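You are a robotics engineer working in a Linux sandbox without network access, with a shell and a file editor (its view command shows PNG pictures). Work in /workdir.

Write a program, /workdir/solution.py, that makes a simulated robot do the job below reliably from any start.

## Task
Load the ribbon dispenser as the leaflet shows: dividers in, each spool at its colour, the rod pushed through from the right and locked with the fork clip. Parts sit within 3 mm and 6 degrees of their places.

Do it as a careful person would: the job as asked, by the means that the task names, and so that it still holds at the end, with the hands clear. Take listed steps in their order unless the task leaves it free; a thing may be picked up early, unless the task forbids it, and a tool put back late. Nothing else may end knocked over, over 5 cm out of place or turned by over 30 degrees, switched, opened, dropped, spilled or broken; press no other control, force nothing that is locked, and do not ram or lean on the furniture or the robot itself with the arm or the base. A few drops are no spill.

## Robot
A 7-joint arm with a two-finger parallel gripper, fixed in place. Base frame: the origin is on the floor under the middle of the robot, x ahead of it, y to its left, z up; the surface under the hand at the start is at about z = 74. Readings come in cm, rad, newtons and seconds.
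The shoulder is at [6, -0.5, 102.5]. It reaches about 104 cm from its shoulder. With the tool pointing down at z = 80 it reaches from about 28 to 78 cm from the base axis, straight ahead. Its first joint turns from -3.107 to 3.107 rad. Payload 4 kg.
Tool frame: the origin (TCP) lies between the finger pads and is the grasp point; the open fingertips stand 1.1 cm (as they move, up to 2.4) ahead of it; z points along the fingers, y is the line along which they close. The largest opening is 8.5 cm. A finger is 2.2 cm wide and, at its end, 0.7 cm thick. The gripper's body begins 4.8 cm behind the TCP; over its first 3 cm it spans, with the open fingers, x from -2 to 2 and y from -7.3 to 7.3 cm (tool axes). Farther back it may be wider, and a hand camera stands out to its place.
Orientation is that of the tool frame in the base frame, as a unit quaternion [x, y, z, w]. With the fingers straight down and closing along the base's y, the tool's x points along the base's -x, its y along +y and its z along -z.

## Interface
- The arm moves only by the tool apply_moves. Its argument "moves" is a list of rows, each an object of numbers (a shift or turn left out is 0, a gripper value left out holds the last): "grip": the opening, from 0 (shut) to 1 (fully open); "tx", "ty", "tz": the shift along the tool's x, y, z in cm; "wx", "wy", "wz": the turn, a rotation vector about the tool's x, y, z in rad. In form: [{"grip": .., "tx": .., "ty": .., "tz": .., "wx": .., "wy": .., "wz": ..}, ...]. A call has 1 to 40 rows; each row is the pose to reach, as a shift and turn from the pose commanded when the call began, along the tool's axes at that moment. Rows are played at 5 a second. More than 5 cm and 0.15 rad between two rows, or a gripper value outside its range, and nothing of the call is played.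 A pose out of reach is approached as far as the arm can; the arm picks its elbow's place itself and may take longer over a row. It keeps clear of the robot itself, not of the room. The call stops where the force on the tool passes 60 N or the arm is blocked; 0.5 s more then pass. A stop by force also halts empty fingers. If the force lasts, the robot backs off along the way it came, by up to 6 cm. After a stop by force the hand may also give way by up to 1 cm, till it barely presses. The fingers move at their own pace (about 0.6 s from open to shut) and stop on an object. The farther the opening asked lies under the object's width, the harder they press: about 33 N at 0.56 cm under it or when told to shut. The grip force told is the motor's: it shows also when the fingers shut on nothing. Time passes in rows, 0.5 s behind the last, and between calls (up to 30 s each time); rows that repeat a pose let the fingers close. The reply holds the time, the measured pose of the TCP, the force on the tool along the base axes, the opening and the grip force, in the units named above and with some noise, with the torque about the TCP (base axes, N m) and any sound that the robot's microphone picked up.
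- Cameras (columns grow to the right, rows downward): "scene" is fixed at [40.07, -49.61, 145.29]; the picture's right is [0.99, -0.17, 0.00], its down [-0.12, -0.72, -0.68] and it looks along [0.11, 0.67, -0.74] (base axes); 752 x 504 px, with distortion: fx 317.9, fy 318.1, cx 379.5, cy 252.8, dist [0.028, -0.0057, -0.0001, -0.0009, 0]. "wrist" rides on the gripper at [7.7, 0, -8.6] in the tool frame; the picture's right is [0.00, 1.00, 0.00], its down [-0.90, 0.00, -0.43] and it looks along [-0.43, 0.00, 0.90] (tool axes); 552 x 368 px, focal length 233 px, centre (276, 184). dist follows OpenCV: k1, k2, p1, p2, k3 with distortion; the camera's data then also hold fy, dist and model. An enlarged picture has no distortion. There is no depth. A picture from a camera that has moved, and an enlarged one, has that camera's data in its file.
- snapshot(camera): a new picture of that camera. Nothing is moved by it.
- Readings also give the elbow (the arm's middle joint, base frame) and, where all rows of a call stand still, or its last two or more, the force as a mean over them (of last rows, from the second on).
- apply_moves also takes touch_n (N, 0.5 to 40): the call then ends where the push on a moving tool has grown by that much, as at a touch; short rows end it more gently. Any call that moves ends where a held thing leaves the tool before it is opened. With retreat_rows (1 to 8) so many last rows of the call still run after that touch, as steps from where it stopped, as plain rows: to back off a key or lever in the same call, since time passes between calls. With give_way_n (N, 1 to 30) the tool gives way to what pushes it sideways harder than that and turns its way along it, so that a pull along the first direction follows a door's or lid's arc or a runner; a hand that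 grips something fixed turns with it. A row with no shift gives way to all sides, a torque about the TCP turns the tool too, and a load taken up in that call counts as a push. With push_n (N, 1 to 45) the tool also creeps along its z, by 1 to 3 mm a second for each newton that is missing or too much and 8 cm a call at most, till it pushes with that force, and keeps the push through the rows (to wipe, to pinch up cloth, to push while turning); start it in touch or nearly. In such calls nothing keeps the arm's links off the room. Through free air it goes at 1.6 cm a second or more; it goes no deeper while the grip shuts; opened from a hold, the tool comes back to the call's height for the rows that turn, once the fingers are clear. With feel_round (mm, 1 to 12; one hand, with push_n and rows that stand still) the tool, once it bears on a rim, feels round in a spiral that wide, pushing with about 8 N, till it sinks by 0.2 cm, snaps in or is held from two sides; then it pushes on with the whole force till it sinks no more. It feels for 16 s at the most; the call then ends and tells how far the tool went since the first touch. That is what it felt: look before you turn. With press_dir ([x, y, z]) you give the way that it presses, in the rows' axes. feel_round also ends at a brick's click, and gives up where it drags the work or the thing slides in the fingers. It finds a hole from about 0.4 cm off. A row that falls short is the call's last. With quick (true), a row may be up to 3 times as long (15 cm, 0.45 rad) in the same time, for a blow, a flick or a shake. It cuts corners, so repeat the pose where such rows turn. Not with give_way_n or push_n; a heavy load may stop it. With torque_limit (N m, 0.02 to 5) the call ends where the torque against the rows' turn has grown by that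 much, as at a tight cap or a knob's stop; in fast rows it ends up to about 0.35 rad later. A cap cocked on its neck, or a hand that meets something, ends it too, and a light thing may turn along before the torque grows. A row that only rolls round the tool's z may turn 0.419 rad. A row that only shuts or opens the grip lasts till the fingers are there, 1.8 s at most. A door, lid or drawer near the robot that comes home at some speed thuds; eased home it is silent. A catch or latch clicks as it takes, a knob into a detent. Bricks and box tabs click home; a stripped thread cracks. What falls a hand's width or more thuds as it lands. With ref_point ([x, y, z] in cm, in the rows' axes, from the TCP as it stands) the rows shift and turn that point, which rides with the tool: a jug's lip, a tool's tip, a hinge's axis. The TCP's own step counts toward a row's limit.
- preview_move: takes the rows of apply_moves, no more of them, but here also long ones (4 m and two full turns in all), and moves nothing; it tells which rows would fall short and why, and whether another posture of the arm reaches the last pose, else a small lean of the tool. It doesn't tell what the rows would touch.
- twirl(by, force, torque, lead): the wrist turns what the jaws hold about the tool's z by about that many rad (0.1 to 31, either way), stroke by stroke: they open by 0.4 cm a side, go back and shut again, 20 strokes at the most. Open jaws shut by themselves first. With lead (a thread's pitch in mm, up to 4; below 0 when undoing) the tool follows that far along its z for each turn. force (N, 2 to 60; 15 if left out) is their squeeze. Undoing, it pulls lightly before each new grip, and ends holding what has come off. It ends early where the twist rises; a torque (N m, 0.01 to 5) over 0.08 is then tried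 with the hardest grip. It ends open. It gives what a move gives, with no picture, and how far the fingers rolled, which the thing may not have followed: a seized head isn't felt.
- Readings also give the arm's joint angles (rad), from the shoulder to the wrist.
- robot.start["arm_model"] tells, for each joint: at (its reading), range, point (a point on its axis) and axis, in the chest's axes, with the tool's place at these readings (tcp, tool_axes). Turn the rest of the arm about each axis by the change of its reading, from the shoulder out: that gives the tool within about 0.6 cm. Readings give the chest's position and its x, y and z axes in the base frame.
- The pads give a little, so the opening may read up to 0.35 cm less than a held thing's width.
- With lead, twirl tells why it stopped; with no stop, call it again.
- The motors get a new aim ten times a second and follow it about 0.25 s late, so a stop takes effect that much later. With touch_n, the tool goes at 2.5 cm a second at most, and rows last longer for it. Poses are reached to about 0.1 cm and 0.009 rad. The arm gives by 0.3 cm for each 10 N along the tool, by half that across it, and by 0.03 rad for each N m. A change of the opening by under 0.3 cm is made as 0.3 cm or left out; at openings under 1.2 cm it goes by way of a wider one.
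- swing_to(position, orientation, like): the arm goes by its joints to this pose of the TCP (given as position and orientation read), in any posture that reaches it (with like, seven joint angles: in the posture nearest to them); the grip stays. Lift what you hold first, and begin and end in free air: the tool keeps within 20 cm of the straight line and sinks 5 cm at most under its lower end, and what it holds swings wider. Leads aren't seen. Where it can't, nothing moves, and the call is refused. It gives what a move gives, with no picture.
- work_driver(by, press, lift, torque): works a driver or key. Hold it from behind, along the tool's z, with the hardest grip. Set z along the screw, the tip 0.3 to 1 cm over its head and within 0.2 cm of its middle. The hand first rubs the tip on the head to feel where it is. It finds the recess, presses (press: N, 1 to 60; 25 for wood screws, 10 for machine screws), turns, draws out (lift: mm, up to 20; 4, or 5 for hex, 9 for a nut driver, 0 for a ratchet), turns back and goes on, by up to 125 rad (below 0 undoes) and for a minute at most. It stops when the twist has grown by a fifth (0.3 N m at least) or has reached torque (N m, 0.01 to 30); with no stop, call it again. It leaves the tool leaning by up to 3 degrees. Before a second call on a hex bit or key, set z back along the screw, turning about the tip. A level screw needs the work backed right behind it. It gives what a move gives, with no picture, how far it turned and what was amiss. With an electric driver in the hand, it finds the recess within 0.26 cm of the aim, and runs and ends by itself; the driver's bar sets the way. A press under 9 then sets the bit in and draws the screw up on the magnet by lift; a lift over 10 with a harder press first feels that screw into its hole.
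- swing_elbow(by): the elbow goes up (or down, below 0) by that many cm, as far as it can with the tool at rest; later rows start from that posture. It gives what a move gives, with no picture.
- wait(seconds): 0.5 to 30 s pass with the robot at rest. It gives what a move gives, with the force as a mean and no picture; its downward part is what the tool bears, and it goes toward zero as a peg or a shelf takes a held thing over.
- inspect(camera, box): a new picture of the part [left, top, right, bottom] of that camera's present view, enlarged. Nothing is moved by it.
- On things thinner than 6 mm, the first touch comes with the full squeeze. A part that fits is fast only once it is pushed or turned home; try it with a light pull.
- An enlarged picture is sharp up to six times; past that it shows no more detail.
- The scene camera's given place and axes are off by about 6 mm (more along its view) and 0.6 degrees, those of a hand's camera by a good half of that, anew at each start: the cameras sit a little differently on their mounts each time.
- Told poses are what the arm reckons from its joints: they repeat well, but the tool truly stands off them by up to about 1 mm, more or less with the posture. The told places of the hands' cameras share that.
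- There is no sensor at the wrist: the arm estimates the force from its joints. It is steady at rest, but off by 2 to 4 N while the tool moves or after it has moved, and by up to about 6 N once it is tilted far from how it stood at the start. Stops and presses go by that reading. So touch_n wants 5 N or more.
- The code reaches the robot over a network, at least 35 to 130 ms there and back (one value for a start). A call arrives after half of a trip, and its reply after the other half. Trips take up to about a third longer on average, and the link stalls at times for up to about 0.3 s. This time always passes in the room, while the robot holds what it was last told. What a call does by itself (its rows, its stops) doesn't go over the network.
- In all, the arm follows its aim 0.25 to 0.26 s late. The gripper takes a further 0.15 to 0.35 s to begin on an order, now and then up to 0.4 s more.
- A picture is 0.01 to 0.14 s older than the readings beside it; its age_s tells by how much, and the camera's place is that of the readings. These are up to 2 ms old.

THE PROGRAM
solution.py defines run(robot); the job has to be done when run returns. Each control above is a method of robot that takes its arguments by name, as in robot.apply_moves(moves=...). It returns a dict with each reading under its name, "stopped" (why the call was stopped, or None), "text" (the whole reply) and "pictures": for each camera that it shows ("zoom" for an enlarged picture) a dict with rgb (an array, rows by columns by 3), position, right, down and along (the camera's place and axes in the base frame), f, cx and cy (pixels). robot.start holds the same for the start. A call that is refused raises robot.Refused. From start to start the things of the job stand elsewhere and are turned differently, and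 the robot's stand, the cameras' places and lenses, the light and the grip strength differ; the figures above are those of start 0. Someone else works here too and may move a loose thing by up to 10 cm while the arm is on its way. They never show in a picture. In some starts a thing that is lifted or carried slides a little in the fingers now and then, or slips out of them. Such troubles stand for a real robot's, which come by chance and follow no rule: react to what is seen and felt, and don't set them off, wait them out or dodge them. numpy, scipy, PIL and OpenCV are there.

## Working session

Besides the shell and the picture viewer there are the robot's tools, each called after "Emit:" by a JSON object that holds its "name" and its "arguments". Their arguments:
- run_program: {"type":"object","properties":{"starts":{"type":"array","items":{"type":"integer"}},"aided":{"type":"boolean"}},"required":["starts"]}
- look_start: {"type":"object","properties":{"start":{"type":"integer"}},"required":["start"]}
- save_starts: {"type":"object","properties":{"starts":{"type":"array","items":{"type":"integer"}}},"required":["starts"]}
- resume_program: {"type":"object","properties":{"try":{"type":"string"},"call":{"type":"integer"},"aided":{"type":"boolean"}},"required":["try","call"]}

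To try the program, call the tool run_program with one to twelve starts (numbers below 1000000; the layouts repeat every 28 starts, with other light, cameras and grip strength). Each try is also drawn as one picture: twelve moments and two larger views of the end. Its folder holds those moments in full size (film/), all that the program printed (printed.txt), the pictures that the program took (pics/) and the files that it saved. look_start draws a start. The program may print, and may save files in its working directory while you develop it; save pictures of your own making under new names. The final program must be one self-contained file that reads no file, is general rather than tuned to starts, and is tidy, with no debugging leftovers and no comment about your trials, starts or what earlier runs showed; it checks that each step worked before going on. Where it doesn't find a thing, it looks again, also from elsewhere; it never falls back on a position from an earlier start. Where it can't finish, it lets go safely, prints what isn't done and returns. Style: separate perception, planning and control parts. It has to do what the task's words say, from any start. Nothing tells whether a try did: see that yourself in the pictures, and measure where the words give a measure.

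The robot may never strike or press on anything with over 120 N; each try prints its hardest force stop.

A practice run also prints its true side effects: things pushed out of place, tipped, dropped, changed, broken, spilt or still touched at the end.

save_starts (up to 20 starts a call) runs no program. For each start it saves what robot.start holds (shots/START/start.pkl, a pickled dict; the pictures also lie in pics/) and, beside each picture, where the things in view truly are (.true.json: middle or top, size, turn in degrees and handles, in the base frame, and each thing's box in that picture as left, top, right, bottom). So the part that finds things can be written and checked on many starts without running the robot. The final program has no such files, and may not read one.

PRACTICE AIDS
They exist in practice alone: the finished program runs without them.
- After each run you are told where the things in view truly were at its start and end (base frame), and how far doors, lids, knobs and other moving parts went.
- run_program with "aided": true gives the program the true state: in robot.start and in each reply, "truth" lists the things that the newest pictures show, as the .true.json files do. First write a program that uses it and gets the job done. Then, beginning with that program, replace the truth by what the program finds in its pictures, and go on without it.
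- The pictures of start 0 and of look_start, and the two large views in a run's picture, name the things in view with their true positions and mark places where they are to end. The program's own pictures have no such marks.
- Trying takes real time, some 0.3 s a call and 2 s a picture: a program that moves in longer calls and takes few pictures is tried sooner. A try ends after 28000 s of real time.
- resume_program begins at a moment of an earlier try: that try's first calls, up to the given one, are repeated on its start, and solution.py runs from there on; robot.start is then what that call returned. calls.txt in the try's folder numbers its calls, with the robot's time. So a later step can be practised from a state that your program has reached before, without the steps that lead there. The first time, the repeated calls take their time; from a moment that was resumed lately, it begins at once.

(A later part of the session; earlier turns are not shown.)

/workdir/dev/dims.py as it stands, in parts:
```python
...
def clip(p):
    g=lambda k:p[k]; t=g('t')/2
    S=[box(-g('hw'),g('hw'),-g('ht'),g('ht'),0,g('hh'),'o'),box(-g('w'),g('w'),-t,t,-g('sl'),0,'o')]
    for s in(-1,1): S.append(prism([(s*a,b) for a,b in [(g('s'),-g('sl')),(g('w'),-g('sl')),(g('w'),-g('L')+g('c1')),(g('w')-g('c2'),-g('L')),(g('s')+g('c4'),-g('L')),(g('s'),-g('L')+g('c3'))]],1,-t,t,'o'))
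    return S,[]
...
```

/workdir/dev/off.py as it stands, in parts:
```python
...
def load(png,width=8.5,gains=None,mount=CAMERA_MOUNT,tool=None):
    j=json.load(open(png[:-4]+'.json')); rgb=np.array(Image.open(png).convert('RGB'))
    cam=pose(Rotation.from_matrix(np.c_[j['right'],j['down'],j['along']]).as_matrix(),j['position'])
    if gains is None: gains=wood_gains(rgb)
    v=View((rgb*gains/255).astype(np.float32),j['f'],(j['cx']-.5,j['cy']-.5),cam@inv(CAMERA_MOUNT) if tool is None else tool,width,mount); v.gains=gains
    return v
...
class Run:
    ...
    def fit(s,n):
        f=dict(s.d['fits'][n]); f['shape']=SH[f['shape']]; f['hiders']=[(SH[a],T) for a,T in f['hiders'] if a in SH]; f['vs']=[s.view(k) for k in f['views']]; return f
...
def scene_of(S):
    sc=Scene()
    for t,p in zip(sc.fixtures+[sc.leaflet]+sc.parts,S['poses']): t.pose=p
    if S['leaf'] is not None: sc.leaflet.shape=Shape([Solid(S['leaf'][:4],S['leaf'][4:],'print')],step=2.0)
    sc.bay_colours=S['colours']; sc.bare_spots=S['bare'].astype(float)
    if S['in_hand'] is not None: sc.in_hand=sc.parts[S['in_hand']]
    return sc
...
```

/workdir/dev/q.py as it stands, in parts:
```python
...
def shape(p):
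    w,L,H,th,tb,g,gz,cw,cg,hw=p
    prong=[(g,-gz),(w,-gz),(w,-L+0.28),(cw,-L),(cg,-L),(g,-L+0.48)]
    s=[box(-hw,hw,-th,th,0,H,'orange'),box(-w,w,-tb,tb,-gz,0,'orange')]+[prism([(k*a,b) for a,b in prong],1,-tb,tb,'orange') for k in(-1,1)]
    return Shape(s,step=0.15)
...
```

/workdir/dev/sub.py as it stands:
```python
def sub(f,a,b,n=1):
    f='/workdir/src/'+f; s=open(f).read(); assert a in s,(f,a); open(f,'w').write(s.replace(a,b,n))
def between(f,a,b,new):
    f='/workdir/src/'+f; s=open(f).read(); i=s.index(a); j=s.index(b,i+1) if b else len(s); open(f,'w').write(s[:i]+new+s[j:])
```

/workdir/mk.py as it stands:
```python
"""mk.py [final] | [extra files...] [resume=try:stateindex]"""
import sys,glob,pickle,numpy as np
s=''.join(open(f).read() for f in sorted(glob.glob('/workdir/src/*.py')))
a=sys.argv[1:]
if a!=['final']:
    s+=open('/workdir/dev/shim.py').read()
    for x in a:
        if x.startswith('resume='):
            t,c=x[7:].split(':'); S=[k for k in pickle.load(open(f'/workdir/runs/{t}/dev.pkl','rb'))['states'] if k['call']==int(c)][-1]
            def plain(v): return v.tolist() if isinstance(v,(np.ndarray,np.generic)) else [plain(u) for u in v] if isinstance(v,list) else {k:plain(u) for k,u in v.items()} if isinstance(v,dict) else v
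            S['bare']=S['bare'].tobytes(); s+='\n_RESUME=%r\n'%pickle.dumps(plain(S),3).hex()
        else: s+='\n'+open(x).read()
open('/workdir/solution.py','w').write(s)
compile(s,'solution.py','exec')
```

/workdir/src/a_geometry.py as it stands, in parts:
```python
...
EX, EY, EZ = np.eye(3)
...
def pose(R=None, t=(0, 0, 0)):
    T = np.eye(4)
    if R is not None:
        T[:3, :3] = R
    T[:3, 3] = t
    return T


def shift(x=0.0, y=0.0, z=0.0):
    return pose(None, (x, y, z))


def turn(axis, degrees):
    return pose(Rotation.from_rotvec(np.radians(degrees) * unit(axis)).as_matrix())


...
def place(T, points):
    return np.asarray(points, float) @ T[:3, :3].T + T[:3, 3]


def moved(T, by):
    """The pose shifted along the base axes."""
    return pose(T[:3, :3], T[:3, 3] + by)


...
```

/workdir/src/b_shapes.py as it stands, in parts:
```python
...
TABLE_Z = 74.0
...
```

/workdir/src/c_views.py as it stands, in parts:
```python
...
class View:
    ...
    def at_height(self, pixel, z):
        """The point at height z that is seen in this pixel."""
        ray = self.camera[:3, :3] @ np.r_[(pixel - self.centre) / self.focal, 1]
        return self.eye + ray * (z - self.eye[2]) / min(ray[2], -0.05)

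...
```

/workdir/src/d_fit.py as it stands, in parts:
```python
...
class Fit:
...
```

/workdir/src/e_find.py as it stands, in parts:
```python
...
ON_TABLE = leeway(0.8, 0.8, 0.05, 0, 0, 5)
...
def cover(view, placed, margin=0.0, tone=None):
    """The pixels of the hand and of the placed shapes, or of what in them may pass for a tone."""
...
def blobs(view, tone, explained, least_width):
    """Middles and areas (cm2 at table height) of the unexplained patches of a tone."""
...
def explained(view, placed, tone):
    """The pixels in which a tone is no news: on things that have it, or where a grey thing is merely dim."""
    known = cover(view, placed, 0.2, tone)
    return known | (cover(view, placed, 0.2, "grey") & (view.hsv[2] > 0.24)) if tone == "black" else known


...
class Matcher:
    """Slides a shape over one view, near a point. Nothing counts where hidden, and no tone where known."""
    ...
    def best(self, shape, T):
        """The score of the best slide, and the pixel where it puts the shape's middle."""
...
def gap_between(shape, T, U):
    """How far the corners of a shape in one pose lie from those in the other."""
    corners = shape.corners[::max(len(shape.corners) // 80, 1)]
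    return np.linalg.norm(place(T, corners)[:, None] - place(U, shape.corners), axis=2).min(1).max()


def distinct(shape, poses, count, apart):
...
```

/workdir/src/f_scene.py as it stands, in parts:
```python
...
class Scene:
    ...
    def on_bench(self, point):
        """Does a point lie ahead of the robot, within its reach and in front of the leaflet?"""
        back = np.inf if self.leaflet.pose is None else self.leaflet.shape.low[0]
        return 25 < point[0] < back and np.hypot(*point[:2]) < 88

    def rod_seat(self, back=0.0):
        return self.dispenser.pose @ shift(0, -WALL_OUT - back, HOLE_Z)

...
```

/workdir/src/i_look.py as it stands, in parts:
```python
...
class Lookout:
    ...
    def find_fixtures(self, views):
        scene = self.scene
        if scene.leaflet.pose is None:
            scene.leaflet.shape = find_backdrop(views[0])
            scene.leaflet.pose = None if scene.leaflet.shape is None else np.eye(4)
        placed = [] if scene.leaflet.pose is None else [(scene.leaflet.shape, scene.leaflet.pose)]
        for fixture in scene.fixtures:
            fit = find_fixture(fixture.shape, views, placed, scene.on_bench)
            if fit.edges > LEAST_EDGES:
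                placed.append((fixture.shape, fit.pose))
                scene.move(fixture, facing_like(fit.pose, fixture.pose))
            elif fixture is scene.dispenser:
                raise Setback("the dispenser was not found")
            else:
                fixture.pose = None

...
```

View /workdir/pics/m1.png

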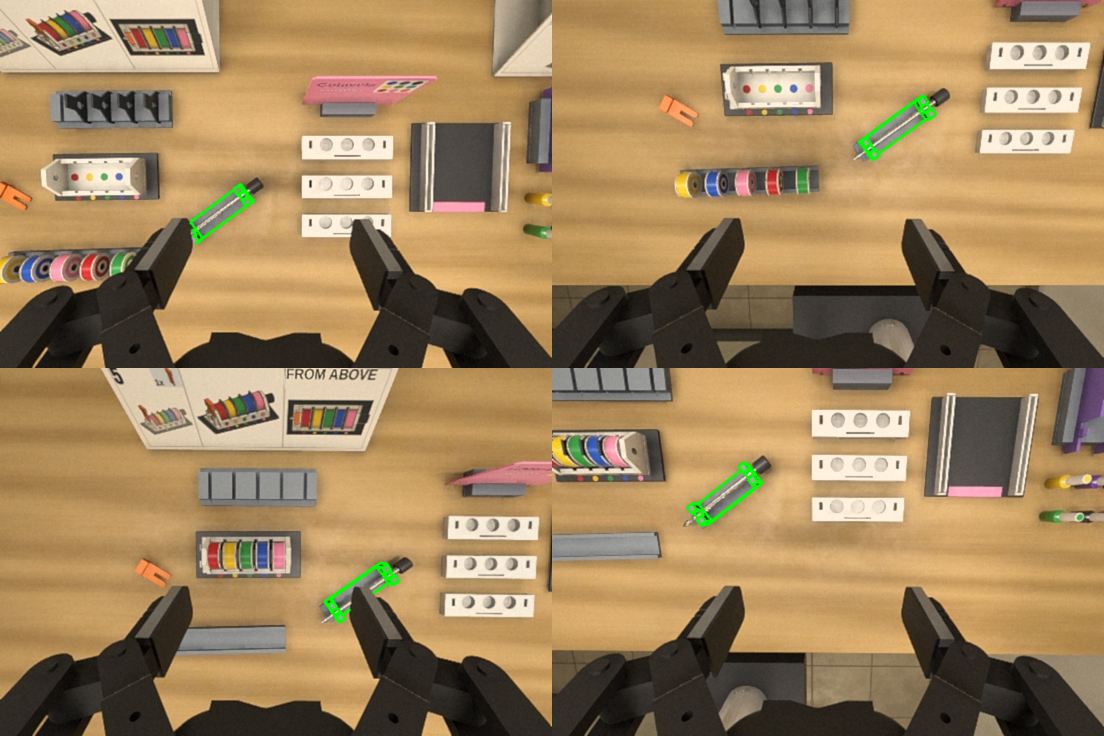

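```bash
cd /workdir && cat src/d_fit.py src/c_views.py
```

```text
# --------------------------------------------------------------------------
# Perception, part 2: fitting a shape's edges to pictures
# --------------------------------------------------------------------------

class Trace:
    """The visible edges of a placed shape in one view, and the steps of shade across them."""

    def __init__(self, view, shape, T, hiders, most=500):
        self.view = view
        towards = place(inv(T), view.eye) - shape.point
        first, second = (np.sum(n * towards, 1) > 0 for n in (shape.n1, shape.n2))
        outline = (first != second) & shape.convex
        drawn = np.where(shape.sharp, first | second | (~shape.convex & (shape.tone != "line")), outline)
        index = np.flatnonzero(drawn & view.shows(view.project(place(T, shape.point))))
        index = index[np.random.default_rng(0).permutation(len(index))[:2 * most]]
        lifted = place(T, shape.point[index] + 0.04 * shape.away[index])
        index = index[view.unhidden(lifted, [(shape, T), *hiders])][:most]
        self.points, self.outline, self.tone = place(T, shape.point[index]), outline[index], shape.tone[index]
        self.pixels = view.project(self.points)
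        along, away = (view.project(place(T, shape.point[index] + 0.01 * d[index])) - self.pixels
                       for d in (shape.along, shape.away))
        self.normal = unit(along)[:, ::-1] * (1, -1)
        self.normal[np.sum(self.normal * away, 1) < 0] *= -1

    def __len__(self):
        return len(self.points)

    def slopes(self, frame):
        """Pixels that each edge moves for a small shift and turn of the shape in this frame."""
        R = self.view.camera[:3, :3]
        p = (self.points - self.view.eye) @ R
        pull = np.c_[self.normal, -np.sum(self.normal * p[:, :2], 1) / p[:, 2]]
        pull = (pull * self.view.focal / p[:, 2:]) @ R.T @ frame[:3, :3]
        return np.c_[pull, np.cross(place(inv(frame), self.points), pull)]

    def steps(self, reach, count):
        """Offsets and strengths of the clearest steps within reach pixels of each edge."""
        offsets = np.arange(-reach - 3, reach + 4)
        line = self.pixels[:, None] + offsets[:, None] * self.normal[:, None]
        aside = self.normal[:, None, ::-1] * (1, -1)
        shades = sum(self.view.sample(self.view.shades, line + k * aside) for k in (-2, 0, 2)) / 3
        rise = np.linalg.norm(shades[:, 2:] - shades[:, :-2], axis=2)[:, 1:-1]
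        before, middle, after = rise[:, :-2], rise[:, 1:-1], rise[:, 2:]
        peak = (middle > before) & (middle >= after) & self.view.shows(line[:, 3:-3], 1)
        where = offsets[3:-3] + (after - before) / np.maximum(4 * middle - 2 * (before + after), 1e-6) * peak
        strength = peak * middle ** 2 / (middle ** 2 + 0.05 ** 2)
        for tone in set(self.tone[self.outline]) - set(VAGUE_TONES):
            rows = self.outline & (self.tone == tone)
            likeness = self.view.sample(self.view.tone(tone), line[rows])
            strength[rows] *= (0.4 + 0.6 * likeness[:, :-6]) * (1 - 0.25 * likeness[:, 6:])
        best = np.argsort(-strength, axis=1)[:, :count]
        return np.take_along_axis(where, best, 1), np.take_along_axis(strength, best, 1)


def search_steps(slopes, where, strength, reach):
    """The motion, within -1 to 1 on each axis, that lays most edges on steps."""
    rng = np.random.default_rng(0)
    grid, rows = np.arange(-reach, reach + 0.5, 0.5), np.arange(len(slopes))
    size = np.sqrt(np.mean(slopes ** 2, axis=0))
    trials = rng.uniform(-1, 1, (2500, len(size))) * rng.uniform(0.3, 1, (2500, 1)) ** 0.5
    for blur in np.geomspace(max(reach / 8, 1.5), 1.0, 5):
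        table = np.max(strength[..., None] * np.exp(-0.5 * ((grid - where[..., None]) / blur) ** 2), axis=1)
        columns = np.clip(np.round((trials @ slopes.T + reach) * 2), 0, len(grid) - 1).astype(int)
        score = table[rows, columns].mean(1) * (1 - 0.04 * np.sum(trials ** 2, 1))
        leaders = trials[np.argsort(-score)[:40]]
        scatter = np.minimum(0.8 * blur / np.maximum(size, 1e-6), 0.25)
        trials = np.clip(np.repeat(leaders, 25, 0) + rng.normal(size=(1000, len(size))) * scatter, -1, 1)
        trials[::25] = leaders
    return leaders[0] * (size > 0)


def settle_steps(slopes, where, strength, so_far):
    """A robust least squares motion onto the nearest steps, held back by what was known."""
    motion, rows = np.zeros(slopes.shape[1]), np.arange(len(slopes))
    for blur in (2.0, 1.5, 1.2, 1.0, 0.8, 0.8):
        pull = strength * np.exp(-0.5 * ((where - (slopes @ motion)[:, None]) / blur) ** 2)
        best = pull.argmax(1)
        weighted = slopes * pull[rows, best, None] / 4
        motion = np.linalg.solve(weighted.T @ slopes + np.eye(len(motion)),
                                 weighted.T @ where[rows, best] - so_far)
    return motion


def leeway(x, y, z, about_x, about_y, about_z):
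    """How far a pose may be off along (cm) and about (degrees) the axes of a frame."""
    return np.r_[x, y, z, np.radians([about_x, about_y, about_z])]


@dataclass
class Fit:
    pose: np.ndarray
    edges: float = 0.0
    tones: float = 0.0
    seen: float = 0.0

    @property
    def quality(self):
        return self.edges * self.tones


def judge(shape, T, views, hiders=()):
    """How well do the outline and the tones of a placed shape agree with the views?"""
    hits, likeness, areas, whole = [], [], [], 1e-6
    for view in views:
        trace = Trace(view, shape, T, hiders)
        if trace.outline.any():
            where, strength = trace.steps(4, 3)
            blur = max(1.2, 0.04 * view.pixels_per_cm(T[:3, 3]))
            hits += list(np.max(strength * np.exp(-0.5 * (where / blur) ** 2), axis=1)[trace.outline])
        eye = place(inv(T), view.eye)
        area = np.sum(unit(eye - shape.skin) * shape.skin_normal, 1)
        lifted = shape.skin + 0.03 * shape.skin_normal
        front = (area > 0) & ~np.isin(shape.skin_tone, VAGUE_TONES)
        front[front] = ~shape.blocks(lifted[front], eye)
        whole += area[front].sum()
        front[front] = view.unhidden(place(T, lifted[front]), hiders)
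        for tone in set(shape.skin_tone[front]):
            rows = front & (shape.skin_tone == tone)
            likeness += list(view.sample(view.tone(tone), view.project(place(T, shape.skin[rows]))[None])[0])
            areas += list(area[rows])
    if len(hits) < 8 or len(areas) < 3:
        return Fit(T)
    return Fit(T, float(np.mean(hits)), float(np.average(likeness, weights=areas)), sum(areas) / whole)


def fit_shape(shape, T, views, slack, hiders=(), frame=None):
    """Move a placed shape onto its edges in the views, within a slack about its middle or a frame."""
    frame = T @ shift(*shape.middle) if frame is None else frame
    local, so_far = inv(frame) @ T, np.zeros(6)
    for share in (1.0, 0.3, 0, 0):
        traces = [t for t in (Trace(v, shape, frame @ local, hiders, 250 if share else 500)
                              for v in views) if len(t)]
        if sum(map(len, traces)) < 12:
            return Fit(T)
        slopes = np.vstack([t.slopes(frame) for t in traces]) * slack
        reach = int(np.clip(share * np.percentile(np.linalg.norm(slopes, axis=1), 90) + 3, 5, 70))
        where, strength = map(np.vstack, zip(*(t.steps(reach, 7) for t in traces)))
        if share:
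            motion = share * search_steps(share * slopes, where, strength, reach)
        else:
            motion = settle_steps(slopes, where, strength, so_far)
        frame, so_far = frame @ nudge(motion * slack), so_far + motion
    return judge(shape, frame @ local, views, hiders)


def calibrate_mount(mount, dispenser, views, hiders):
    """The camera's true place on the hand and the dispenser's pose, from views with the hand turned apart."""
    slack = np.r_[leeway(0.4, 0.4, 0.5, 0.5, 0.5, 0.5), leeway(0.5, 0.5, 0, 0.15, 0.15, 2)]
    so_far, dispenser = np.zeros(12), on_table(dispenser)
    apparent = [fit_shape(DISPENSER, dispenser, [view], leeway(1.2, 1.2, 1.2, 0.7, 0.7, 2), hiders) for view in views]
    for reach in (None, 8, 5, 5, 5):
        traces = [Trace(view, DISPENSER, dispenser, hiders) for view in views]
        slopes = np.vstack([np.c_[-t.slopes(t.view.camera), t.slopes(dispenser)] for t in traces]) * slack
        if reach is None:
            offsets = [t.slopes(dispenser) @ difference(inv(dispenser) @ fit.pose) for t, fit in zip(traces, apparent)]
            weighted = slopes.T * np.repeat([fit.edges ** 8 for fit in apparent], [len(t) for t in traces])
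            motion = np.linalg.solve(weighted @ slopes + np.eye(12), weighted @ np.concatenate(offsets))
        else:
            motion = settle_steps(slopes, *map(np.vstack, zip(*(t.steps(reach, 7) for t in traces))), so_far)
        so_far += motion
        mount, dispenser = mount @ nudge((motion * slack)[:6]), dispenser @ nudge((motion * slack)[6:])
        for view in views:
            view.camera = view.tool @ mount
    return mount, dispenser


# --------------------------------------------------------------------------
# Perception, part 1: pictures of the hand's camera and the tones in them
# --------------------------------------------------------------------------

CAMERA_MOUNT = pose(np.array([[0, 1, 0], [-0.9023, 0, -0.4311], [-0.4311, 0, 0.9023]]).T,
                    (7.7, 0, -8.6))
WOOD_RGB = np.array([190, 150, 95]) / 255
# tone: (hue from, hue to, saturation from, saturation to), under a light that shows WOOD_RGB
CHROMA = {"red": (-9, 10, 0.5, 2), "orange": (11, 38, 0.48, 2), "yellow": (41, 66, 0.54, 2),
          "green": (85, 165, 0.3, 2), "blue": (195, 250, 0.4, 2), "pink": (-50, -3, 0.2, 0.6),
          "wood": (22, 52, 0.31, 0.68)}
VAGUE_TONES = ("mixed", "metal")


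def ramp(x, zero, one):
    return np.clip((x - zero) / (one - zero), 0, 1)


def wood_gains(rgb):
    """Channel gains that give the table, which fills most of the picture, its usual colour."""
    pixels = cv2.blur(rgb[:220], (5, 5)).reshape(-1, 3) / 255
    red, green, blue = pixels.T
    woody = (red > 0.25) & (blue < 0.85 * red) & (blue > 0.2 * red) & (green > 1.08 * blue)
    if woody.mean() < 0.1:
        return np.ones(3)
    unclipped = woody & (red <= max(0.93, np.percentile(red[woody], 10)))
    gains = np.median(WOOD_RGB / WOOD_RGB[1] * green[unclipped, None] / pixels[unclipped], axis=0)
    return gains * WOOD_RGB[1] / np.median(green[woody])


def edge_directions(image, faint):
    """Two layers that tell the direction of the edge at each pixel, whichever side is brighter."""
    gx, gy = (np.atleast_3d(cv2.Sobel(image, cv2.CV_32F, k, 1 - k, scale=1 / 8)) for k in (1, 0))
    xx, yy, xy = (gx * gx).sum(2), (gy * gy).sum(2), (gx * gy).sum(2)
    return np.dstack([xx - yy, 2 * xy]) / (xx + yy + faint ** 2)[..., None]


class View:
    """One picture, with the places of the camera and of the hand when it was taken."""

    def __init__(self, image, focal, centre, tool, width, mount):
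        self.image, self.focal, self.centre = image, focal, np.asarray(centre, float)
        self.tool, self.width, self.camera = tool, width, tool @ mount
        self.size = np.array(image.shape[1::-1])
        self._tones = {}

    @property
    def eye(self):
        return self.camera[:3, 3]

    @property
    def hand(self):
        return fingers_shape(self.width), self.tool

    def project(self, points):
        p = place(inv(self.camera), points)
        return self.centre + self.focal * p[..., :2] / np.maximum(p[..., 2:], 0.1)

    def shows(self, pixels, border=3):
        return np.all((pixels > border) & (pixels < self.size - 1 - border), axis=-1)

    def at_height(self, pixel, z):
        """The point at height z that is seen in this pixel."""
        ray = self.camera[:3, :3] @ np.r_[(pixel - self.centre) / self.focal, 1]
        return self.eye + ray * (z - self.eye[2]) / min(ray[2], -0.05)

    def pixels_per_cm(self, point):
        return self.focal / max(place(inv(self.camera), point)[2], 1.0)

    def reduced(self, factor):
        if factor > 0.9:
            return self
        image = cv2.resize(self.image, None, fx=factor, fy=factor, interpolation=cv2.INTER_AREA)
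        return View(image, self.focal * factor, (self.centre + 0.5) * factor - 0.5,
                    self.tool, self.width, inv(self.tool) @ self.camera)

    @cached_property
    def shades(self):
        """The picture on a scale on which edges count alike in light and in shade."""
        return np.sqrt(cv2.GaussianBlur(self.image, (0, 0), 0.7) + 0.02)

    @cached_property
    def hsv(self):
        return cv2.split(cv2.cvtColor(cv2.GaussianBlur(self.image, (0, 0), 0.7), cv2.COLOR_RGB2HSV))

    @cached_property
    def grain(self):
        return edge_directions(self.shades, 0.025)

    def tone(self, name):
        """How much each pixel looks like this tone, from 0 to 1."""
        if name not in self._tones:
            self._tones[name] = self._likeness(name).astype(np.float32)
        return self._tones[name]

    def _likeness(self, name):
        hue, saturation, value = self.hsv
        if name in CHROMA:
            first, last, least, most = CHROMA[name]
            off = np.abs((hue - (first + last) / 2 + 180) % 360 - 180) - (last - first) / 2
            like = (ramp(off, 2.5, -2.5) * ramp(saturation, least - 0.05, least + 0.05)
                    * ramp(saturation, most + 0.05, most - 0.05) * ramp(value, 0.1, 0.2))
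            if name == "orange":  # redder and richer than wood, which itself grows so in the shade
                warmth = (saturation - 0.5) / 0.1 + (35 - hue) / 4
                return like * ramp(warmth - 3 * ramp(value, 0.72, 0.5), 0.9, 1.7)
            return like * (1 - self.tone("orange")) if name == "wood" else like
        plain = ramp(saturation * ramp(value, 0.05, 0.3), 0.42, 0.3)
        if name == "black":
            return plain * ramp(value, 0.52, 0.34)
        if name in ("grey", "dark"):
            return ramp(saturation, 0.32, 0.22) * ramp(value, 0.1, 0.2) * ramp(value, 0.95, 0.8)
        if name == "white":
            return ramp(saturation, 0.38, 0.28) * ramp(value, 0.45, 0.65)
        return 1 - self.tone("wood")

    def paint(self, shape, T, canvas=None, origin=(0, 0), value=lambda solid: 1):
        """Draw a placed shape's solids, the far ones first."""
        canvas = np.zeros(self.image.shape[:2], np.uint8) if canvas is None else canvas
        eye = place(inv(T), self.eye)
        for solid in sorted(shape.solids, key=lambda s: -np.abs(s.middle - eye) @ (0.001, 0.001, 1)):
            pixels = np.clip(self.project(place(T, solid.corners)) - origin, -2000, 2000)
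            hull = cv2.convexHull(np.round(pixels * 8).astype(np.int32))
            cv2.fillConvexPoly(canvas, hull, value(solid), shift=3)
        return canvas

    def sample(self, layer, pixels):
        pixels = pixels.astype(np.float32)
        return cv2.remap(layer, pixels[..., 0], pixels[..., 1], cv2.INTER_LINEAR,
                         borderMode=cv2.BORDER_REPLICATE)

    def unhidden(self, points, hiders):
        """Which of the points lie in the picture, clear of the hand and the placed shapes?"""
        seen = self.shows(self.project(points))
        for shape, T in [self.hand, *hiders]:
            if seen.any():
                back = inv(T)
                seen[seen] = ~shape.blocks(place(back, points[seen]), place(back, self.eye))
        return seen
```

```bash
cd /workdir && cp -r src /tmp/src_029 && python3 - <<'E'
exec(open('dev/sub.py').read())
between('e_find.py','def find_fixture','def gap_between','''def standing_poses(shape, matcher, near):
    """Poses in which a shape may stand on the table near a point, the likeliest first."""
    guesses = []
    for yaw in range(0, 180, 5):
        T = shift(near[0], near[1], TABLE_Z) @ turn(EZ, yaw)
        middle = place(T, shape.middle)
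        score, pixel = matcher.best(shape, T)
        guesses.append((score, moved(T, matcher.view.at_height(pixel, middle[2]) - middle)))
    return [T for _, T in sorted(guesses, key=lambda guess: -guess[0])]


def find_fixture(shape, views, placed, on_bench):
    """Where a thing of this shape stands on the table, among the patches that are not yet explained."""
    guesses = []
    for view in views:
        hidden = cover(view, placed, 0.3)
        for pixel, area in blobs(view, "mixed", hidden, 1.0):
            near = view.at_height(pixel, TABLE_Z + 1)
            if area > 15 and on_bench(near):
                matcher = Matcher(view, "mixed", near, min(3 + area / 25, 16), 3.0, hidden, hidden)
                guesses += distinct(shape, standing_poses(shape, matcher, near), 2, 1.5)
    fits = [fit_shape(shape, T, views, ON_TABLE, placed) for T in guesses if on_bench(T[:3, 3])]
    return max(fits, key=lambda fit: fit.edges * min(fit.seen, 0.5), default=Fit(None))


''')
E
cat > dev/fixt.py <<'E'
exec(open('/workdir/dev/off.py').read())
_f=fit_shape; ALL=[]
def fit_shape(*a,**k):
    f=_f(*a,**k); ALL.append(f); return f
out=[]
for d in sorted(glob.glob('/workdir/runs/02[4569]_*'))[int(sys.argv[1])::2]:
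    R=Run(os.path.basename(d)); sc=scene_of(R.d['states'][-1]); sc0=scene_of(R.d['states'][0]); seen=set()
    for n,f in enumerate(R.d['fits']):
        key=(f['shape'],tuple(f['views']))
        if f['who']!='find_fixture' or key in seen: continue
        seen.add(key); F=R.fit(n)
        hid=F['hiders']+([] if sc.leaflet.pose is None else [(sc.leaflet.shape,sc.leaflet.pose)])
        ALL.clear(); t=time.process_time(); g=find_fixture(F['shape'],F['vs'],hid,sc.on_bench); t=time.process_time()-t
        trues=[x.pose for s in (sc,sc0) for x in s.fixtures if x.shape is F['shape'] and x.pose is not None]
        ok=lambda a: any(gap_between(F['shape'],a.pose,T)<1.5 or gap_between(F['shape'],a.pose@turn(EZ,180),T)<1.5 for T in trues)
        out.append((os.path.basename(d),f['shape'],f['views'],t,[(ok(a),a.edges,a.tones,a.seen,min([np.linalg.norm((a.pose-T)[:3,3]) for T in trues]+[99])) for a in ALL]))
pickle.dump(out,open(f'/tmp/fixt{sys.argv[1]}.pkl','wb'))
E
(OMP_NUM_THREADS=1 python3 dev/fixt.py 0 & OMP_NUM_THREADS=1 python3 dev/fixt.py 1; wait)
cat > /tmp/an.py <<'E'
import pickle,numpy as np
O=pickle.load(open('/tmp/fixt0.pkl','rb'))+pickle.load(open('/tmp/fixt1.pkl','rb'))
print(len(O),'cpu',np.mean([o[3] for o in O]),np.max([o[3] for o in O]),'n',np.mean([len(o[4]) for o in O]))
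for name,key in (('edges',lambda a:a[1]*min(a[3],.5)),('e*(t+.5)',lambda a:a[1]*(a[2]+.5)*min(a[3],.5)),('quality',lambda a:a[1]*a[2]*min(a[3],.5))):
    rows=[]
    for d,s,v,t,A in O:
        T=max([a for a in A if a[0]],key=key,default=None); F=max([a for a in A if not a[0] and a[4]>3],key=key,default=None)
        rows.append(((key(F) if F else 0)/(key(T)+1e-9 if T else 1e-9),d,s,v,T,F))
    rows.sort(key=lambda r:-r[0]); print(name)
    for r in rows[:6]: print('  %.2f'%min(r[0],99),*r[1:4],r[4] and np.round(r[4][1:4],2),r[5] and np.round(r[5][1:],2))
for s in('dispenser','rack','spool_rest','rod_rest'):
    Ts=np.array([max([a for a in A if a[0]],key=lambda a:a[1])[1:4] for d,k,v,t,A in O if k==s and any(a[0] for a in A)])
    Fs=np.array([a[1:4] for d,k,v,t,A in O if k==s for a in A if not a[0] and a[4]>3 and a[3]>.3])
    print(s,'true min',Ts.min(0).round(2),'q',np.sort(Ts[:,0]*Ts[:,1])[:3].round(2),'false e',np.sort(Fs[:,0])[-4:].round(2),'q',np.sort(Fs[:,0]*Fs[:,1])[-4:].round(2))
E
python3 /tmp/an.py
```

```text
208 cpu 2.9405704483221147 6.464550357000007 n 22.745192307692307
edges
  1.05 025_start70 rod_rest [0, 1] [0.53 0.86 0.96] [ 0.55  0.89  0.51 88.47]
  1.04 025_start71 rod_rest [0, 1] [0.53 0.85 1.  ] [ 0.56  0.82  0.53 38.94]
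  0.95 029_start107 rod_rest [0, 1] [0.54 0.92 0.81] [ 0.51  0.79  0.54 53.88]
  0.92 025_start68 spool_rest [0, 1] [0.52 0.53 1.  ] [0.48 0.47 0.99 3.26]
  0.91 026_start73 rod_rest [115, 116] [0.67 0.96 1.  ] [ 0.66  0.89  0.46 48.59]
  0.91 025_start82 rod_rest [0, 1] [0.66 0.92 1.  ] [ 0.6   0.83  0.53 47.19]
e*(t+.5)
  1.19 029_start97 spool_rest [0, 1] [0.52 0.52 0.92] [ 0.43  0.99  0.49 47.36]
  1.07 025_start70 rod_rest [0, 1] [0.53 0.86 0.96] [ 0.55  0.89  0.51 88.47]
  1.01 025_start71 rod_rest [0, 1] [0.53 0.85 1.  ] [ 0.56  0.82  0.53 38.94]
  0.93 024_start62 spool_rest [0, 1] [0.5  0.51 0.89] [ 0.46  0.55  0.49 75.7 ]
  0.87 026_start78 rod_rest [0, 1] [0.66 0.89 0.68] [ 0.54  0.98  0.53 96.57]
  0.87 026_start73 rod_rest [115, 116] [0.67 0.96 1.  ] [ 0.66  0.89  0.46 48.59]
quality
  1.56 029_start97 spool_rest [0, 1] [0.52 0.52 0.92] [ 0.43  0.99  0.49 47.36]
  1.09 025_start70 rod_rest [0, 1] [0.53 0.86 0.96] [ 0.55  0.89  0.51 88.47]
  1.00 025_start71 rod_rest [0, 1] [0.53 0.85 1.  ] [ 0.56  0.82  0.53 38.94]
  0.97 024_start62 spool_rest [0, 1] [0.5  0.51 0.89] [ 0.46  0.55  0.49 75.7 ]
  0.90 026_start78 rod_rest [0, 1] [0.66 0.89 0.68] [ 0.54  0.98  0.53 96.57]
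  0.84 026_start73 rod_rest [115, 116] [0.67 0.96 1.  ] [ 0.66  0.89  0.46 48.59]
dispenser true min [0.52 0.39 0.95] q [0.26 0.29 0.31] false e [0.43 0.44 0.44 0.45] q [0.25 0.25 0.28 0.34]
rack true min [0.52 0.83 0.51] q [0.47 0.5  0.5 ] false e [0.39 0.41 0.43 0.43] q [0.3  0.3  0.31 0.34]
spool_rest true min [0.4  0.41 0.57] q [0.19 0.2  0.21] false e [0.5  0.5  0.5  0.51] q [0.4  0.41 0.42 0.43]
rod_rest true min [0.49 0.79 0.54] q [0.44 0.45 0.46] false e [0.6  0.6  0.62 0.66] q [0.5  0.53 0.54 0.58]
```

```bash
cd /workdir && python3 - <<'E'
s=open('dev/fixt.py').read()
s=s.replace("+[99])) for a in ALL]","+[99]),np.linalg.norm((a.pose-sc.dispenser.pose)[:2,3]) if f['shape']!='dispenser' else 0,a.pose[0,3],a.pose[1,3]) for a in ALL]")
open('dev/fixt.py','w').write(s)
E
(OMP_NUM_THREADS=1 python3 dev/fixt.py 0 & OMP_NUM_THREADS=1 python3 dev/fixt.py 1; wait)
cat > /tmp/an.py <<'E'
import pickle,numpy as np
O=pickle.load(open('/tmp/fixt0.pkl','rb'))+pickle.load(open('/tmp/fixt1.pkl','rb'))
ramp=lambda x,z,o: np.clip((x-z)/(o-z),0,1)
for s in('rack','spool_rest','rod_rest'): print(s,max(a[5] for d,k,v,t,A in O if k==s for a in A if a[0]))
for name,key in (('edges',lambda a:a[1]*min(a[3],.5)),
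   ('e*near',lambda a:a[1]*min(a[3],.5)*ramp(a[5],80,25)),
   ('e*near*t',lambda a:a[1]*min(a[3],.5)*ramp(a[5],80,25)*min(a[2],.5)),
   ('e*near*t*sq',lambda a:a[1]*a[3]**.5*ramp(a[5],80,25)*min(a[2],.5)),
   ('e*t*sq',lambda a:a[1]*a[3]**.5*min(a[2],.5))):
    rows=[]
    for d,s,v,t,A in O:
        T=max([a for a in A if a[0]],key=key,default=None); F=max([a for a in A if not a[0] and a[4]>4],key=key,default=None)
        rows.append(((key(F) if F else 0)/(key(T)+1e-9 if T else 1e-9),d,s,v,T,F))
    rows.sort(key=lambda r:-r[0]); print(name)
    for r in rows[:5]: print('  %.2f'%min(r[0],99),*r[1:4],r[4] and np.round(r[4][1:4],2),r[5] and np.round(r[5][1:],2))
E
python3 /tmp/an.py
```

```text
rack 22.601893321373595
spool_rest 30.556041325049396
rod_rest 28.278984017468485
edges
  1.05 025_start70 rod_rest [0, 1] [0.53 0.86 0.96] [ 0.55  0.89  0.51 88.47 67.57 52.59 57.33]
  1.04 025_start71 rod_rest [0, 1] [0.53 0.85 1.  ] [  0.56   0.82   0.53  38.94  62.3   59.45 -57.91]
  0.95 029_start107 rod_rest [0, 1] [0.54 0.92 0.81] [  0.51   0.79   0.54  53.88  65.54  59.54 -48.94]
  0.91 026_start73 rod_rest [115, 116] [0.67 0.96 1.  ] [  0.66   0.89   0.46  48.59  61.45  62.59 -48.4 ]
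  0.91 025_start82 rod_rest [0, 1] [0.66 0.92 1.  ] [  0.6    0.83   0.53  47.19  69.05  59.07 -59.02]
e*near
  0.88 024_start33 spool_rest [0, 1] [0.45 0.5  0.9 ] [ 0.37  0.41  0.89  4.94 25.78 49.82  5.37]
  0.84 029_start89 spool_rest [0, 1] [0.42 0.52 0.9 ] [ 0.36  0.47  0.9   4.13 19.21 49.48  6.16]
  0.83 025_start76 spool_rest [42, 43] [0.52 0.52 0.91] [ 0.43  0.4   0.91  4.05 18.76 49.21  1.91]
  0.75 025_start64 spool_rest [0, 1] [0.49 0.56 0.87] [ 0.37  0.46  0.87  4.93 22.48 44.68  7.32]
  0.74 025_start71 spool_rest [0, 1] [0.52 0.53 0.83] [ 0.39  0.45  0.84  4.35 16.36 43.89  6.24]
e*near*t
  0.79 029_start89 spool_rest [0, 1] [0.42 0.52 0.9 ] [ 0.36  0.47  0.9   4.13 19.21 49.48  6.16]
  0.73 026_start73 spool_rest [115, 116] [0.68 0.98 0.8 ] [ 0.5   0.84  0.77  4.11 22.43 44.41 29.07]
  0.72 024_start33 spool_rest [0, 1] [0.45 0.5  0.9 ] [ 0.36  0.41  0.9   4.9  25.81 49.81  5.41]
  0.72 029_start107 rod_rest [0, 1] [0.54 0.92 0.81] [ 0.39  0.78  1.    4.98 22.83 48.55 -1.29]
  0.72 025_start66 spool_rest [106, 107] [0.61 0.97 0.88] [ 0.43  0.81  0.89  4.77 13.29 48.45 -4.26]
e*near*t*sq
  0.80 029_start107 rod_rest [0, 1] [0.54 0.92 0.81] [ 0.39  0.78  1.    4.98 22.83 48.55 -1.29]
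  0.79 029_start89 spool_rest [0, 1] [0.42 0.52 0.9 ] [ 0.36  0.47  0.9   4.13 19.21 49.48  6.16]
  0.72 026_start73 spool_rest [115, 116] [0.68 0.98 0.8 ] [ 0.5   0.84  0.77  4.11 22.43 44.41 29.07]
  0.72 025_start66 spool_rest [106, 107] [0.61 0.97 0.88] [ 0.43  0.81  0.89  4.77 13.29 48.45 -4.26]
  0.71 024_start33 spool_rest [0, 1] [0.45 0.5  0.9 ] [ 0.36  0.41  0.9   4.9  25.81 49.81  5.41]
e*t*sq
  0.80 029_start107 rod_rest [0, 1] [0.54 0.92 0.81] [ 0.39  0.78  1.    4.98 22.83 48.55 -1.29]
  0.79 029_start89 spool_rest [0, 1] [0.42 0.52 0.9 ] [ 0.36  0.47  0.9   4.13 19.21 49.48  6.16]
  0.76 025_start70 rod_rest [0, 1] [0.53 0.86 0.96] [ 0.55  0.89  0.51 88.47 67.57 52.59 57.33]
  0.76 025_start71 rod_rest [0, 1] [0.53 0.85 1.  ] [  0.56   0.82   0.53  38.94  62.3   59.45 -57.91]
  0.73 029_start102 rod_rest [86, 87] [0.62 0.94 0.87] [  0.56   0.83   0.57  40.38  61.41  58.99 -38.59]
```

```bash
cd /workdir && python3 - <<'E'
exec(open('dev/sub.py').read())
sub('e_find.py','def find_fixture(shape, views, placed, on_bench):','def find_fixture(shape, views, placed, may_stand_at):')
sub('e_find.py','if area > 15 and on_bench(near):','if area > 15 and may_stand_at(near):')
sub('e_find.py','for T in guesses if on_bench(T[:3, 3])]\n    return max(fits, key=lambda fit: fit.edges * min(fit.seen, 0.5), default=Fit(None))','for T in guesses if may_stand_at(T[:3, 3])]\n    return max(fits, key=lambda fit: fit.edges * min(fit.tones, 0.5) * np.sqrt(fit.seen), default=Fit(None))')
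sub('f_scene.py','''    def rod_seat(''','''    def by_dispenser(self, point):
        """Does a point lie in this job's part of the bench, rather than in another's?"""
        return self.on_bench(point) and np.linalg.norm(point - self.dispenser.middle) < 50

    def rod_seat(''')
sub('i_look.py','fit = find_fixture(fixture.shape, views, placed, scene.on_bench)','fit = find_fixture(fixture.shape, views, placed,\n                               scene.on_bench if fixture is scene.dispenser else scene.by_dispenser)')
E
sed -i 's/g=find_fixture(F\[.shape.\],F\[.vs.\],hid,sc.on_bench)/g=find_fixture(F["shape"],F["vs"],hid,sc.on_bench if f["shape"]=="dispenser" else sc.by_dispenser)/' dev/fixt.py
cat >> dev/fixt.py <<'E'
E
python3 - <<'E'
s=open('/workdir/dev/fixt.py').read()
s=s.replace("        out.append(","        if g.pose is None or not ok(g) or g.edges<0.42: print(os.path.basename(d),f['shape'],f['views'],g.pose is not None and ok(g),round(g.edges,2),round(g.tones,2))\n        out.append(")
open('/workdir/dev/fixt.py','w').write(s)
E
(OMP_NUM_THREADS=1 python3 dev/fixt.py 0 & OMP_NUM_THREADS=1 python3 dev/fixt.py 1; wait); python3 - <<'E'
import pickle,numpy as np
O=pickle.load(open('/tmp/fixt0.pkl','rb'))+pickle.load(open('/tmp/fixt1.pkl','rb'))
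print(len(O),'cpu',np.mean([o[3] for o in O]),np.max([o[3] for o in O]))
key=lambda a:a[1]*a[3]**.5*min(a[2],.5)
for k in ('dispenser','rack','spool_rest','rod_rest'):
    rows=[]
    for d,s,v,t,A in O:
        if s!=k: continue
        T=max([a for a in A if a[0]],key=key,default=None); F=max([a for a in A if not a[0] and a[4]>6],key=key,default=None)
        rows.append(((key(F) if F else 0)/(key(T)+1e-9 if T else 1e-9),d,s,v,T,F))
    rows.sort(key=lambda r:-r[0])
    for r in rows[:2]: print('  %.2f'%min(r[0],99),*r[1:4],r[4] and np.round(r[4][1:4],2),r[5] and np.round(r[5][1:],2))
E
```

```text
024_start55 spool_rest [0, 1] True 0.42 0.49
026_start58 spool_rest [0, 1] True 0.4 0.5
208 cpu 2.696882000692308 6.628050236000007
  0.45 026_start76 dispenser [102, 103] [0.69 0.45 1.  ] [ 0.37  0.53  0.58 12.24  0.   76.62 -9.16]
  0.42 024_start33 dispenser [23, 24] [0.71 0.82 1.  ] [ 0.36  0.49  0.71 15.79  0.   73.8   1.26]
  0.61 026_start77 rack [112, 113] [0.67 0.98 0.54] [ 0.3   0.72  1.   29.3  18.86 44.61  2.22]
  0.58 026_start73 rack [115, 116] [0.7  0.96 0.54] [ 0.33  0.72  0.81 28.51 17.1  46.57 23.52]
  0.66 029_start102 spool_rest [102, 103] [0.59 0.97 0.71] [ 0.38  0.67  0.77  6.19 21.45 41.81 35.33]
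  0.62 029_start110 spool_rest [0, 1] [0.56 0.56 0.79] [ 0.39  0.45  0.8   6.3  17.58 45.1   6.54]
  0.61 026_start64 rod_rest [0, 1] [0.52 0.93 1.  ] [  0.43   0.68   0.54  36.86  45.61  69.22 -43.42]
  0.59 025_start64 rod_rest [0, 1] [0.55 0.93 1.  ] [  0.44   0.64   0.54  36.91  45.72  69.23 -43.47]
```

```bash
cd /workdir && sed -n 90,200p src/a_geometry.py; python3 mk.py final; python3 - <<'E'
import ast,re,collections
s=open('/workdir/solution.py').read(); t=ast.parse(s)
names=collections.Counter(re.findall(r'[A-Za-z_][A-Za-z_0-9]*',s))
defs=set()
for n in ast.walk(t):
    if isinstance(n,(ast.FunctionDef,ast.ClassDef)): defs.add(n.name)
    if isinstance(n,ast.Name) and isinstance(n.ctx,ast.Store): defs.add(n.id)
    if isinstance(n,ast.Attribute) and isinstance(n.ctx,ast.Store): defs.add(n.attr)
    if isinstance(n,ast.alias): defs.add(n.asname or n.name)
    if isinstance(n,ast.arg): defs.add(n.arg)
print('once:',[d for d in defs if names[d]<2])
# unused locals / args
for f in ast.walk(t):
    if isinstance(f,ast.FunctionDef):
        st={n.id for n in ast.walk(f) if isinstance(n,ast.Name) and isinstance(n.ctx,ast.Store)}|{a.arg for a in f.args.args}
        ld={n.id for n in ast.walk(f) if isinstance(n,ast.Name) and isinstance(n.ctx,ast.Load)}
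        u=st-ld-{'_','self'}
        if u: print(f.name,u)
print('long',[(i+1,len(l)) for i,l in enumerate(s.split('\n')) if len(l)>120])
E
```

```text
        """Which of the points does the solid hide from the eye?"""
        hidden = np.zeros(len(points), bool)
        ray = eye - points
        near = np.linalg.norm(np.cross(unit(ray), self.middle - points), axis=1) < self.radius
        if near.any():
            gap = self.offsets - points[near] @ self.normals.T
            rate = ray[near] @ self.normals.T
            t = gap / np.where(np.abs(rate) < 1e-9, 1e-9, rate)
            enter = np.where(rate < -1e-9, t, 0.0).max(1)
            leave = np.where(rate >= -1e-9, t, 1.0).min(1)
            hidden[near] = enter < leave
        return hidden


def _lift(outline, axis, at):
    return np.insert(np.asarray(outline, float), axis, at, axis=1)


def prism(outline, axis, lo, hi, tone):
    return Solid(_lift(outline, axis, lo), _lift(outline, axis, hi), tone)


def box(x0, x1, y0, y1, z0, z1, tone):
    return prism([(x0, y0), (x1, y0), (x1, y1), (x0, y1)], 2, z0, z1, tone)


def circle(radius, centre=(0, 0), n=32):
    a = 2 * np.pi * (np.arange(n) + 0.5) / n
    return np.asarray(centre) + radius * np.c_[np.cos(a), np.sin(a)]


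def cone(axis, lo, hi, r_lo, r_hi, tone, n=32):
    return Solid(_lift(circle(r_lo, n=n), axis, lo), _lift(circle(r_hi, n=n), axis, hi),
                 tone, rounded=True)


def ring(axis, at, facing, centre, radius):
    """A circle drawn on a face: the edge of a dot or of a hole."""
    points = _lift(circle(radius, centre, 16), axis, at)
    normal = np.eye(3)[axis] * facing
    return [(a, b, normal, normal, True) for a, b in zip(points, np.roll(points, -1, 0))]


def mirrored(outline):
    """An outline completed by its mirror image in the first coordinate."""
    return list(outline) + [(-a, b) for a, b in reversed(outline)]


class Shape:
    """Solids and drawn lines, with points spread along their edges and faces."""

    def __init__(self, solids, lines=(), step=0.25):
        self.solids = solids
        self.corners = np.vstack([s.corners for s in solids])
        self.low, self.high = self.corners.min(0), self.corners.max(0)
        self.middle = (self.low + self.high) / 2
        self.radius = np.linalg.norm(self.corners - self.middle, axis=1).max()
        self._sample_edges(lines, step)
        self._sample_faces(max(2 * step, 0.4))
        self.cloud = np.vstack([self.point[self.convex], self.skin])

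    def _sample_edges(self, lines, step):
        rows = []
        groups = [(s.edges, s.tone) for s in self.solids] + [(lines, "line")]
        for edges, tone in groups:
            for a, b, n1, n2, sharp in edges:
                length = np.linalg.norm(b - a)
                count = int(round(length / step)) or int(length > 0.3 * step)
                rows += [(a + (b - a) * (k + 0.5) / count, (b - a) / length, n1, n2, sharp, tone)
                         for k in range(count)]
        point, along, n1, n2, sharp, tone = (np.array(c) for c in zip(*rows))
        plus, minus = unit(n1 + n2), unit(n1 - n2)
        outer, left, right = (self.depth(point + 0.02 * d) < 0 for d in (plus, minus, -minus))
        drawn = tone == "line"
        convex = ~outer & ~left & ~right
        concave = sharp & outer & (left != right)
        keep = convex | concave | drawn
        away = np.where(concave[:, None], np.where(left[:, None], -minus, minus), plus)
        self.point, self.along, self.n1, self.n2 = point[keep], along[keep], n1[keep], n2[keep]
        self.sharp, self.tone, self.away = sharp[keep], tone[keep], away[keep]
        self.convex = (convex & ~drawn)[keep]

    def _sample_faces(self, step):
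        rng = np.random.default_rng(0)
        points, normals, tones = [], [], []
        for solid in self.solids:
            for face, normal in zip(solid.faces, solid.normals):
                for b, c in zip(face[1:-1], face[2:]):
                    area = np.linalg.norm(np.cross(b - face[0], c - face[0])) / 2
                    weights = rng.dirichlet([1, 1, 1], int(area / step ** 2 + rng.random()))
                    points += list(weights @ np.array([face[0], b, c]))
                    normals += [normal] * len(weights)
                    tones += [solid.tone] * len(weights)
        points, normals = np.array(points), np.array(normals)
        keep = self.depth(points + 0.02 * normals) > 0
        self.skin, self.skin_normal, self.skin_tone = points[keep], normals[keep], np.array(tones)[keep]

    def depth(self, points):
        return np.min([s.depth(points) for s in self.solids], axis=0)

    def nearest(self, points, limit):
        """About how near the nearest of the points comes, if that is under the limit."""
        points = points[np.all((points > self.low - limit) & (points < self.high + limit), axis=1)]
        return min(self.depth(points).min(), limit) if len(points) else limit

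    def blocks(self, points, eye):
        return np.any([s.blocks(points, eye) for s in self.solids], axis=0)
once: ['run', '__len__']
in_dispenser {'z'}
long [(737, 122), (900, 121), (934, 123), (1363, 121), (1366, 122), (1456, 122), (1871, 124), (1891, 121), (2076, 122)]
```

```bash
cd /workdir && awk 'length>120{print FILENAME": "FNR": "$0}' src/*.py; grep -n "in_dispenser" -A3 src/f_scene.py
```

```text
src/e_find.py: 41:     return fit_shape(part.shape, T, views, leeway(0.3, 0.3, 0, 0, 0, 2), hiders, shift(*place(T, part.shape.middle))).pose
src/e_find.py: 204:     matchers = [Matcher(view, tone, near, 2.5, 5.0, cover(view, twins), explained(view, placed, tone)) for view in views]
src/e_find.py: 238:     return best_free(part.shape, [fit_shape(part.shape, T, views, slack_of(part, 0.6, 6), placed) for T in likely], placed)
src/g_plan.py: 174:              for a in both((35, 40, 45, 52, 60, 75, 90)) for z in (0.8, 1.3) for opening, cost in ((4.4, 0), (3.6, 0.6))]
src/g_plan.py: 177:             + [Grasp(pinch(np.array([0, 0, 0.9]), about(EY, a), EY, 1.16, 0.4), 1.16, 2.4, 2.5 + abs(a) / 40, abs(a) < 50)
src/g_plan.py: 267:     return cheapest(options, lambda o: place_cost(scene, part, o[0].pose @ o[1] @ grasp.tool, grasp, o[0], least_room), 6)
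src/i_look.py: 150:                 if is_convincing(part, fit) and fit.quality > best and -0.9 < clearance(part.shape, fit.pose, placed) < 0.5:
src/i_look.py: 170:         views = [self.look_from(vantage(part.middle, 17, self.scene.floor, aside=aside * self.side), surround(part, 1.5))
src/j_job.py: 144:                            "rod": (self.push_rod, self.draw_rod_out), "clip": (self.slide_clip, self.lift_out)}[part.kind]
125:    def in_dispenser(self, part):
126-        x, y, z = place(inv(self.dispenser.pose), part.middle)
127-        return abs(x) < 3.5 and abs(y) < 9
128-
```

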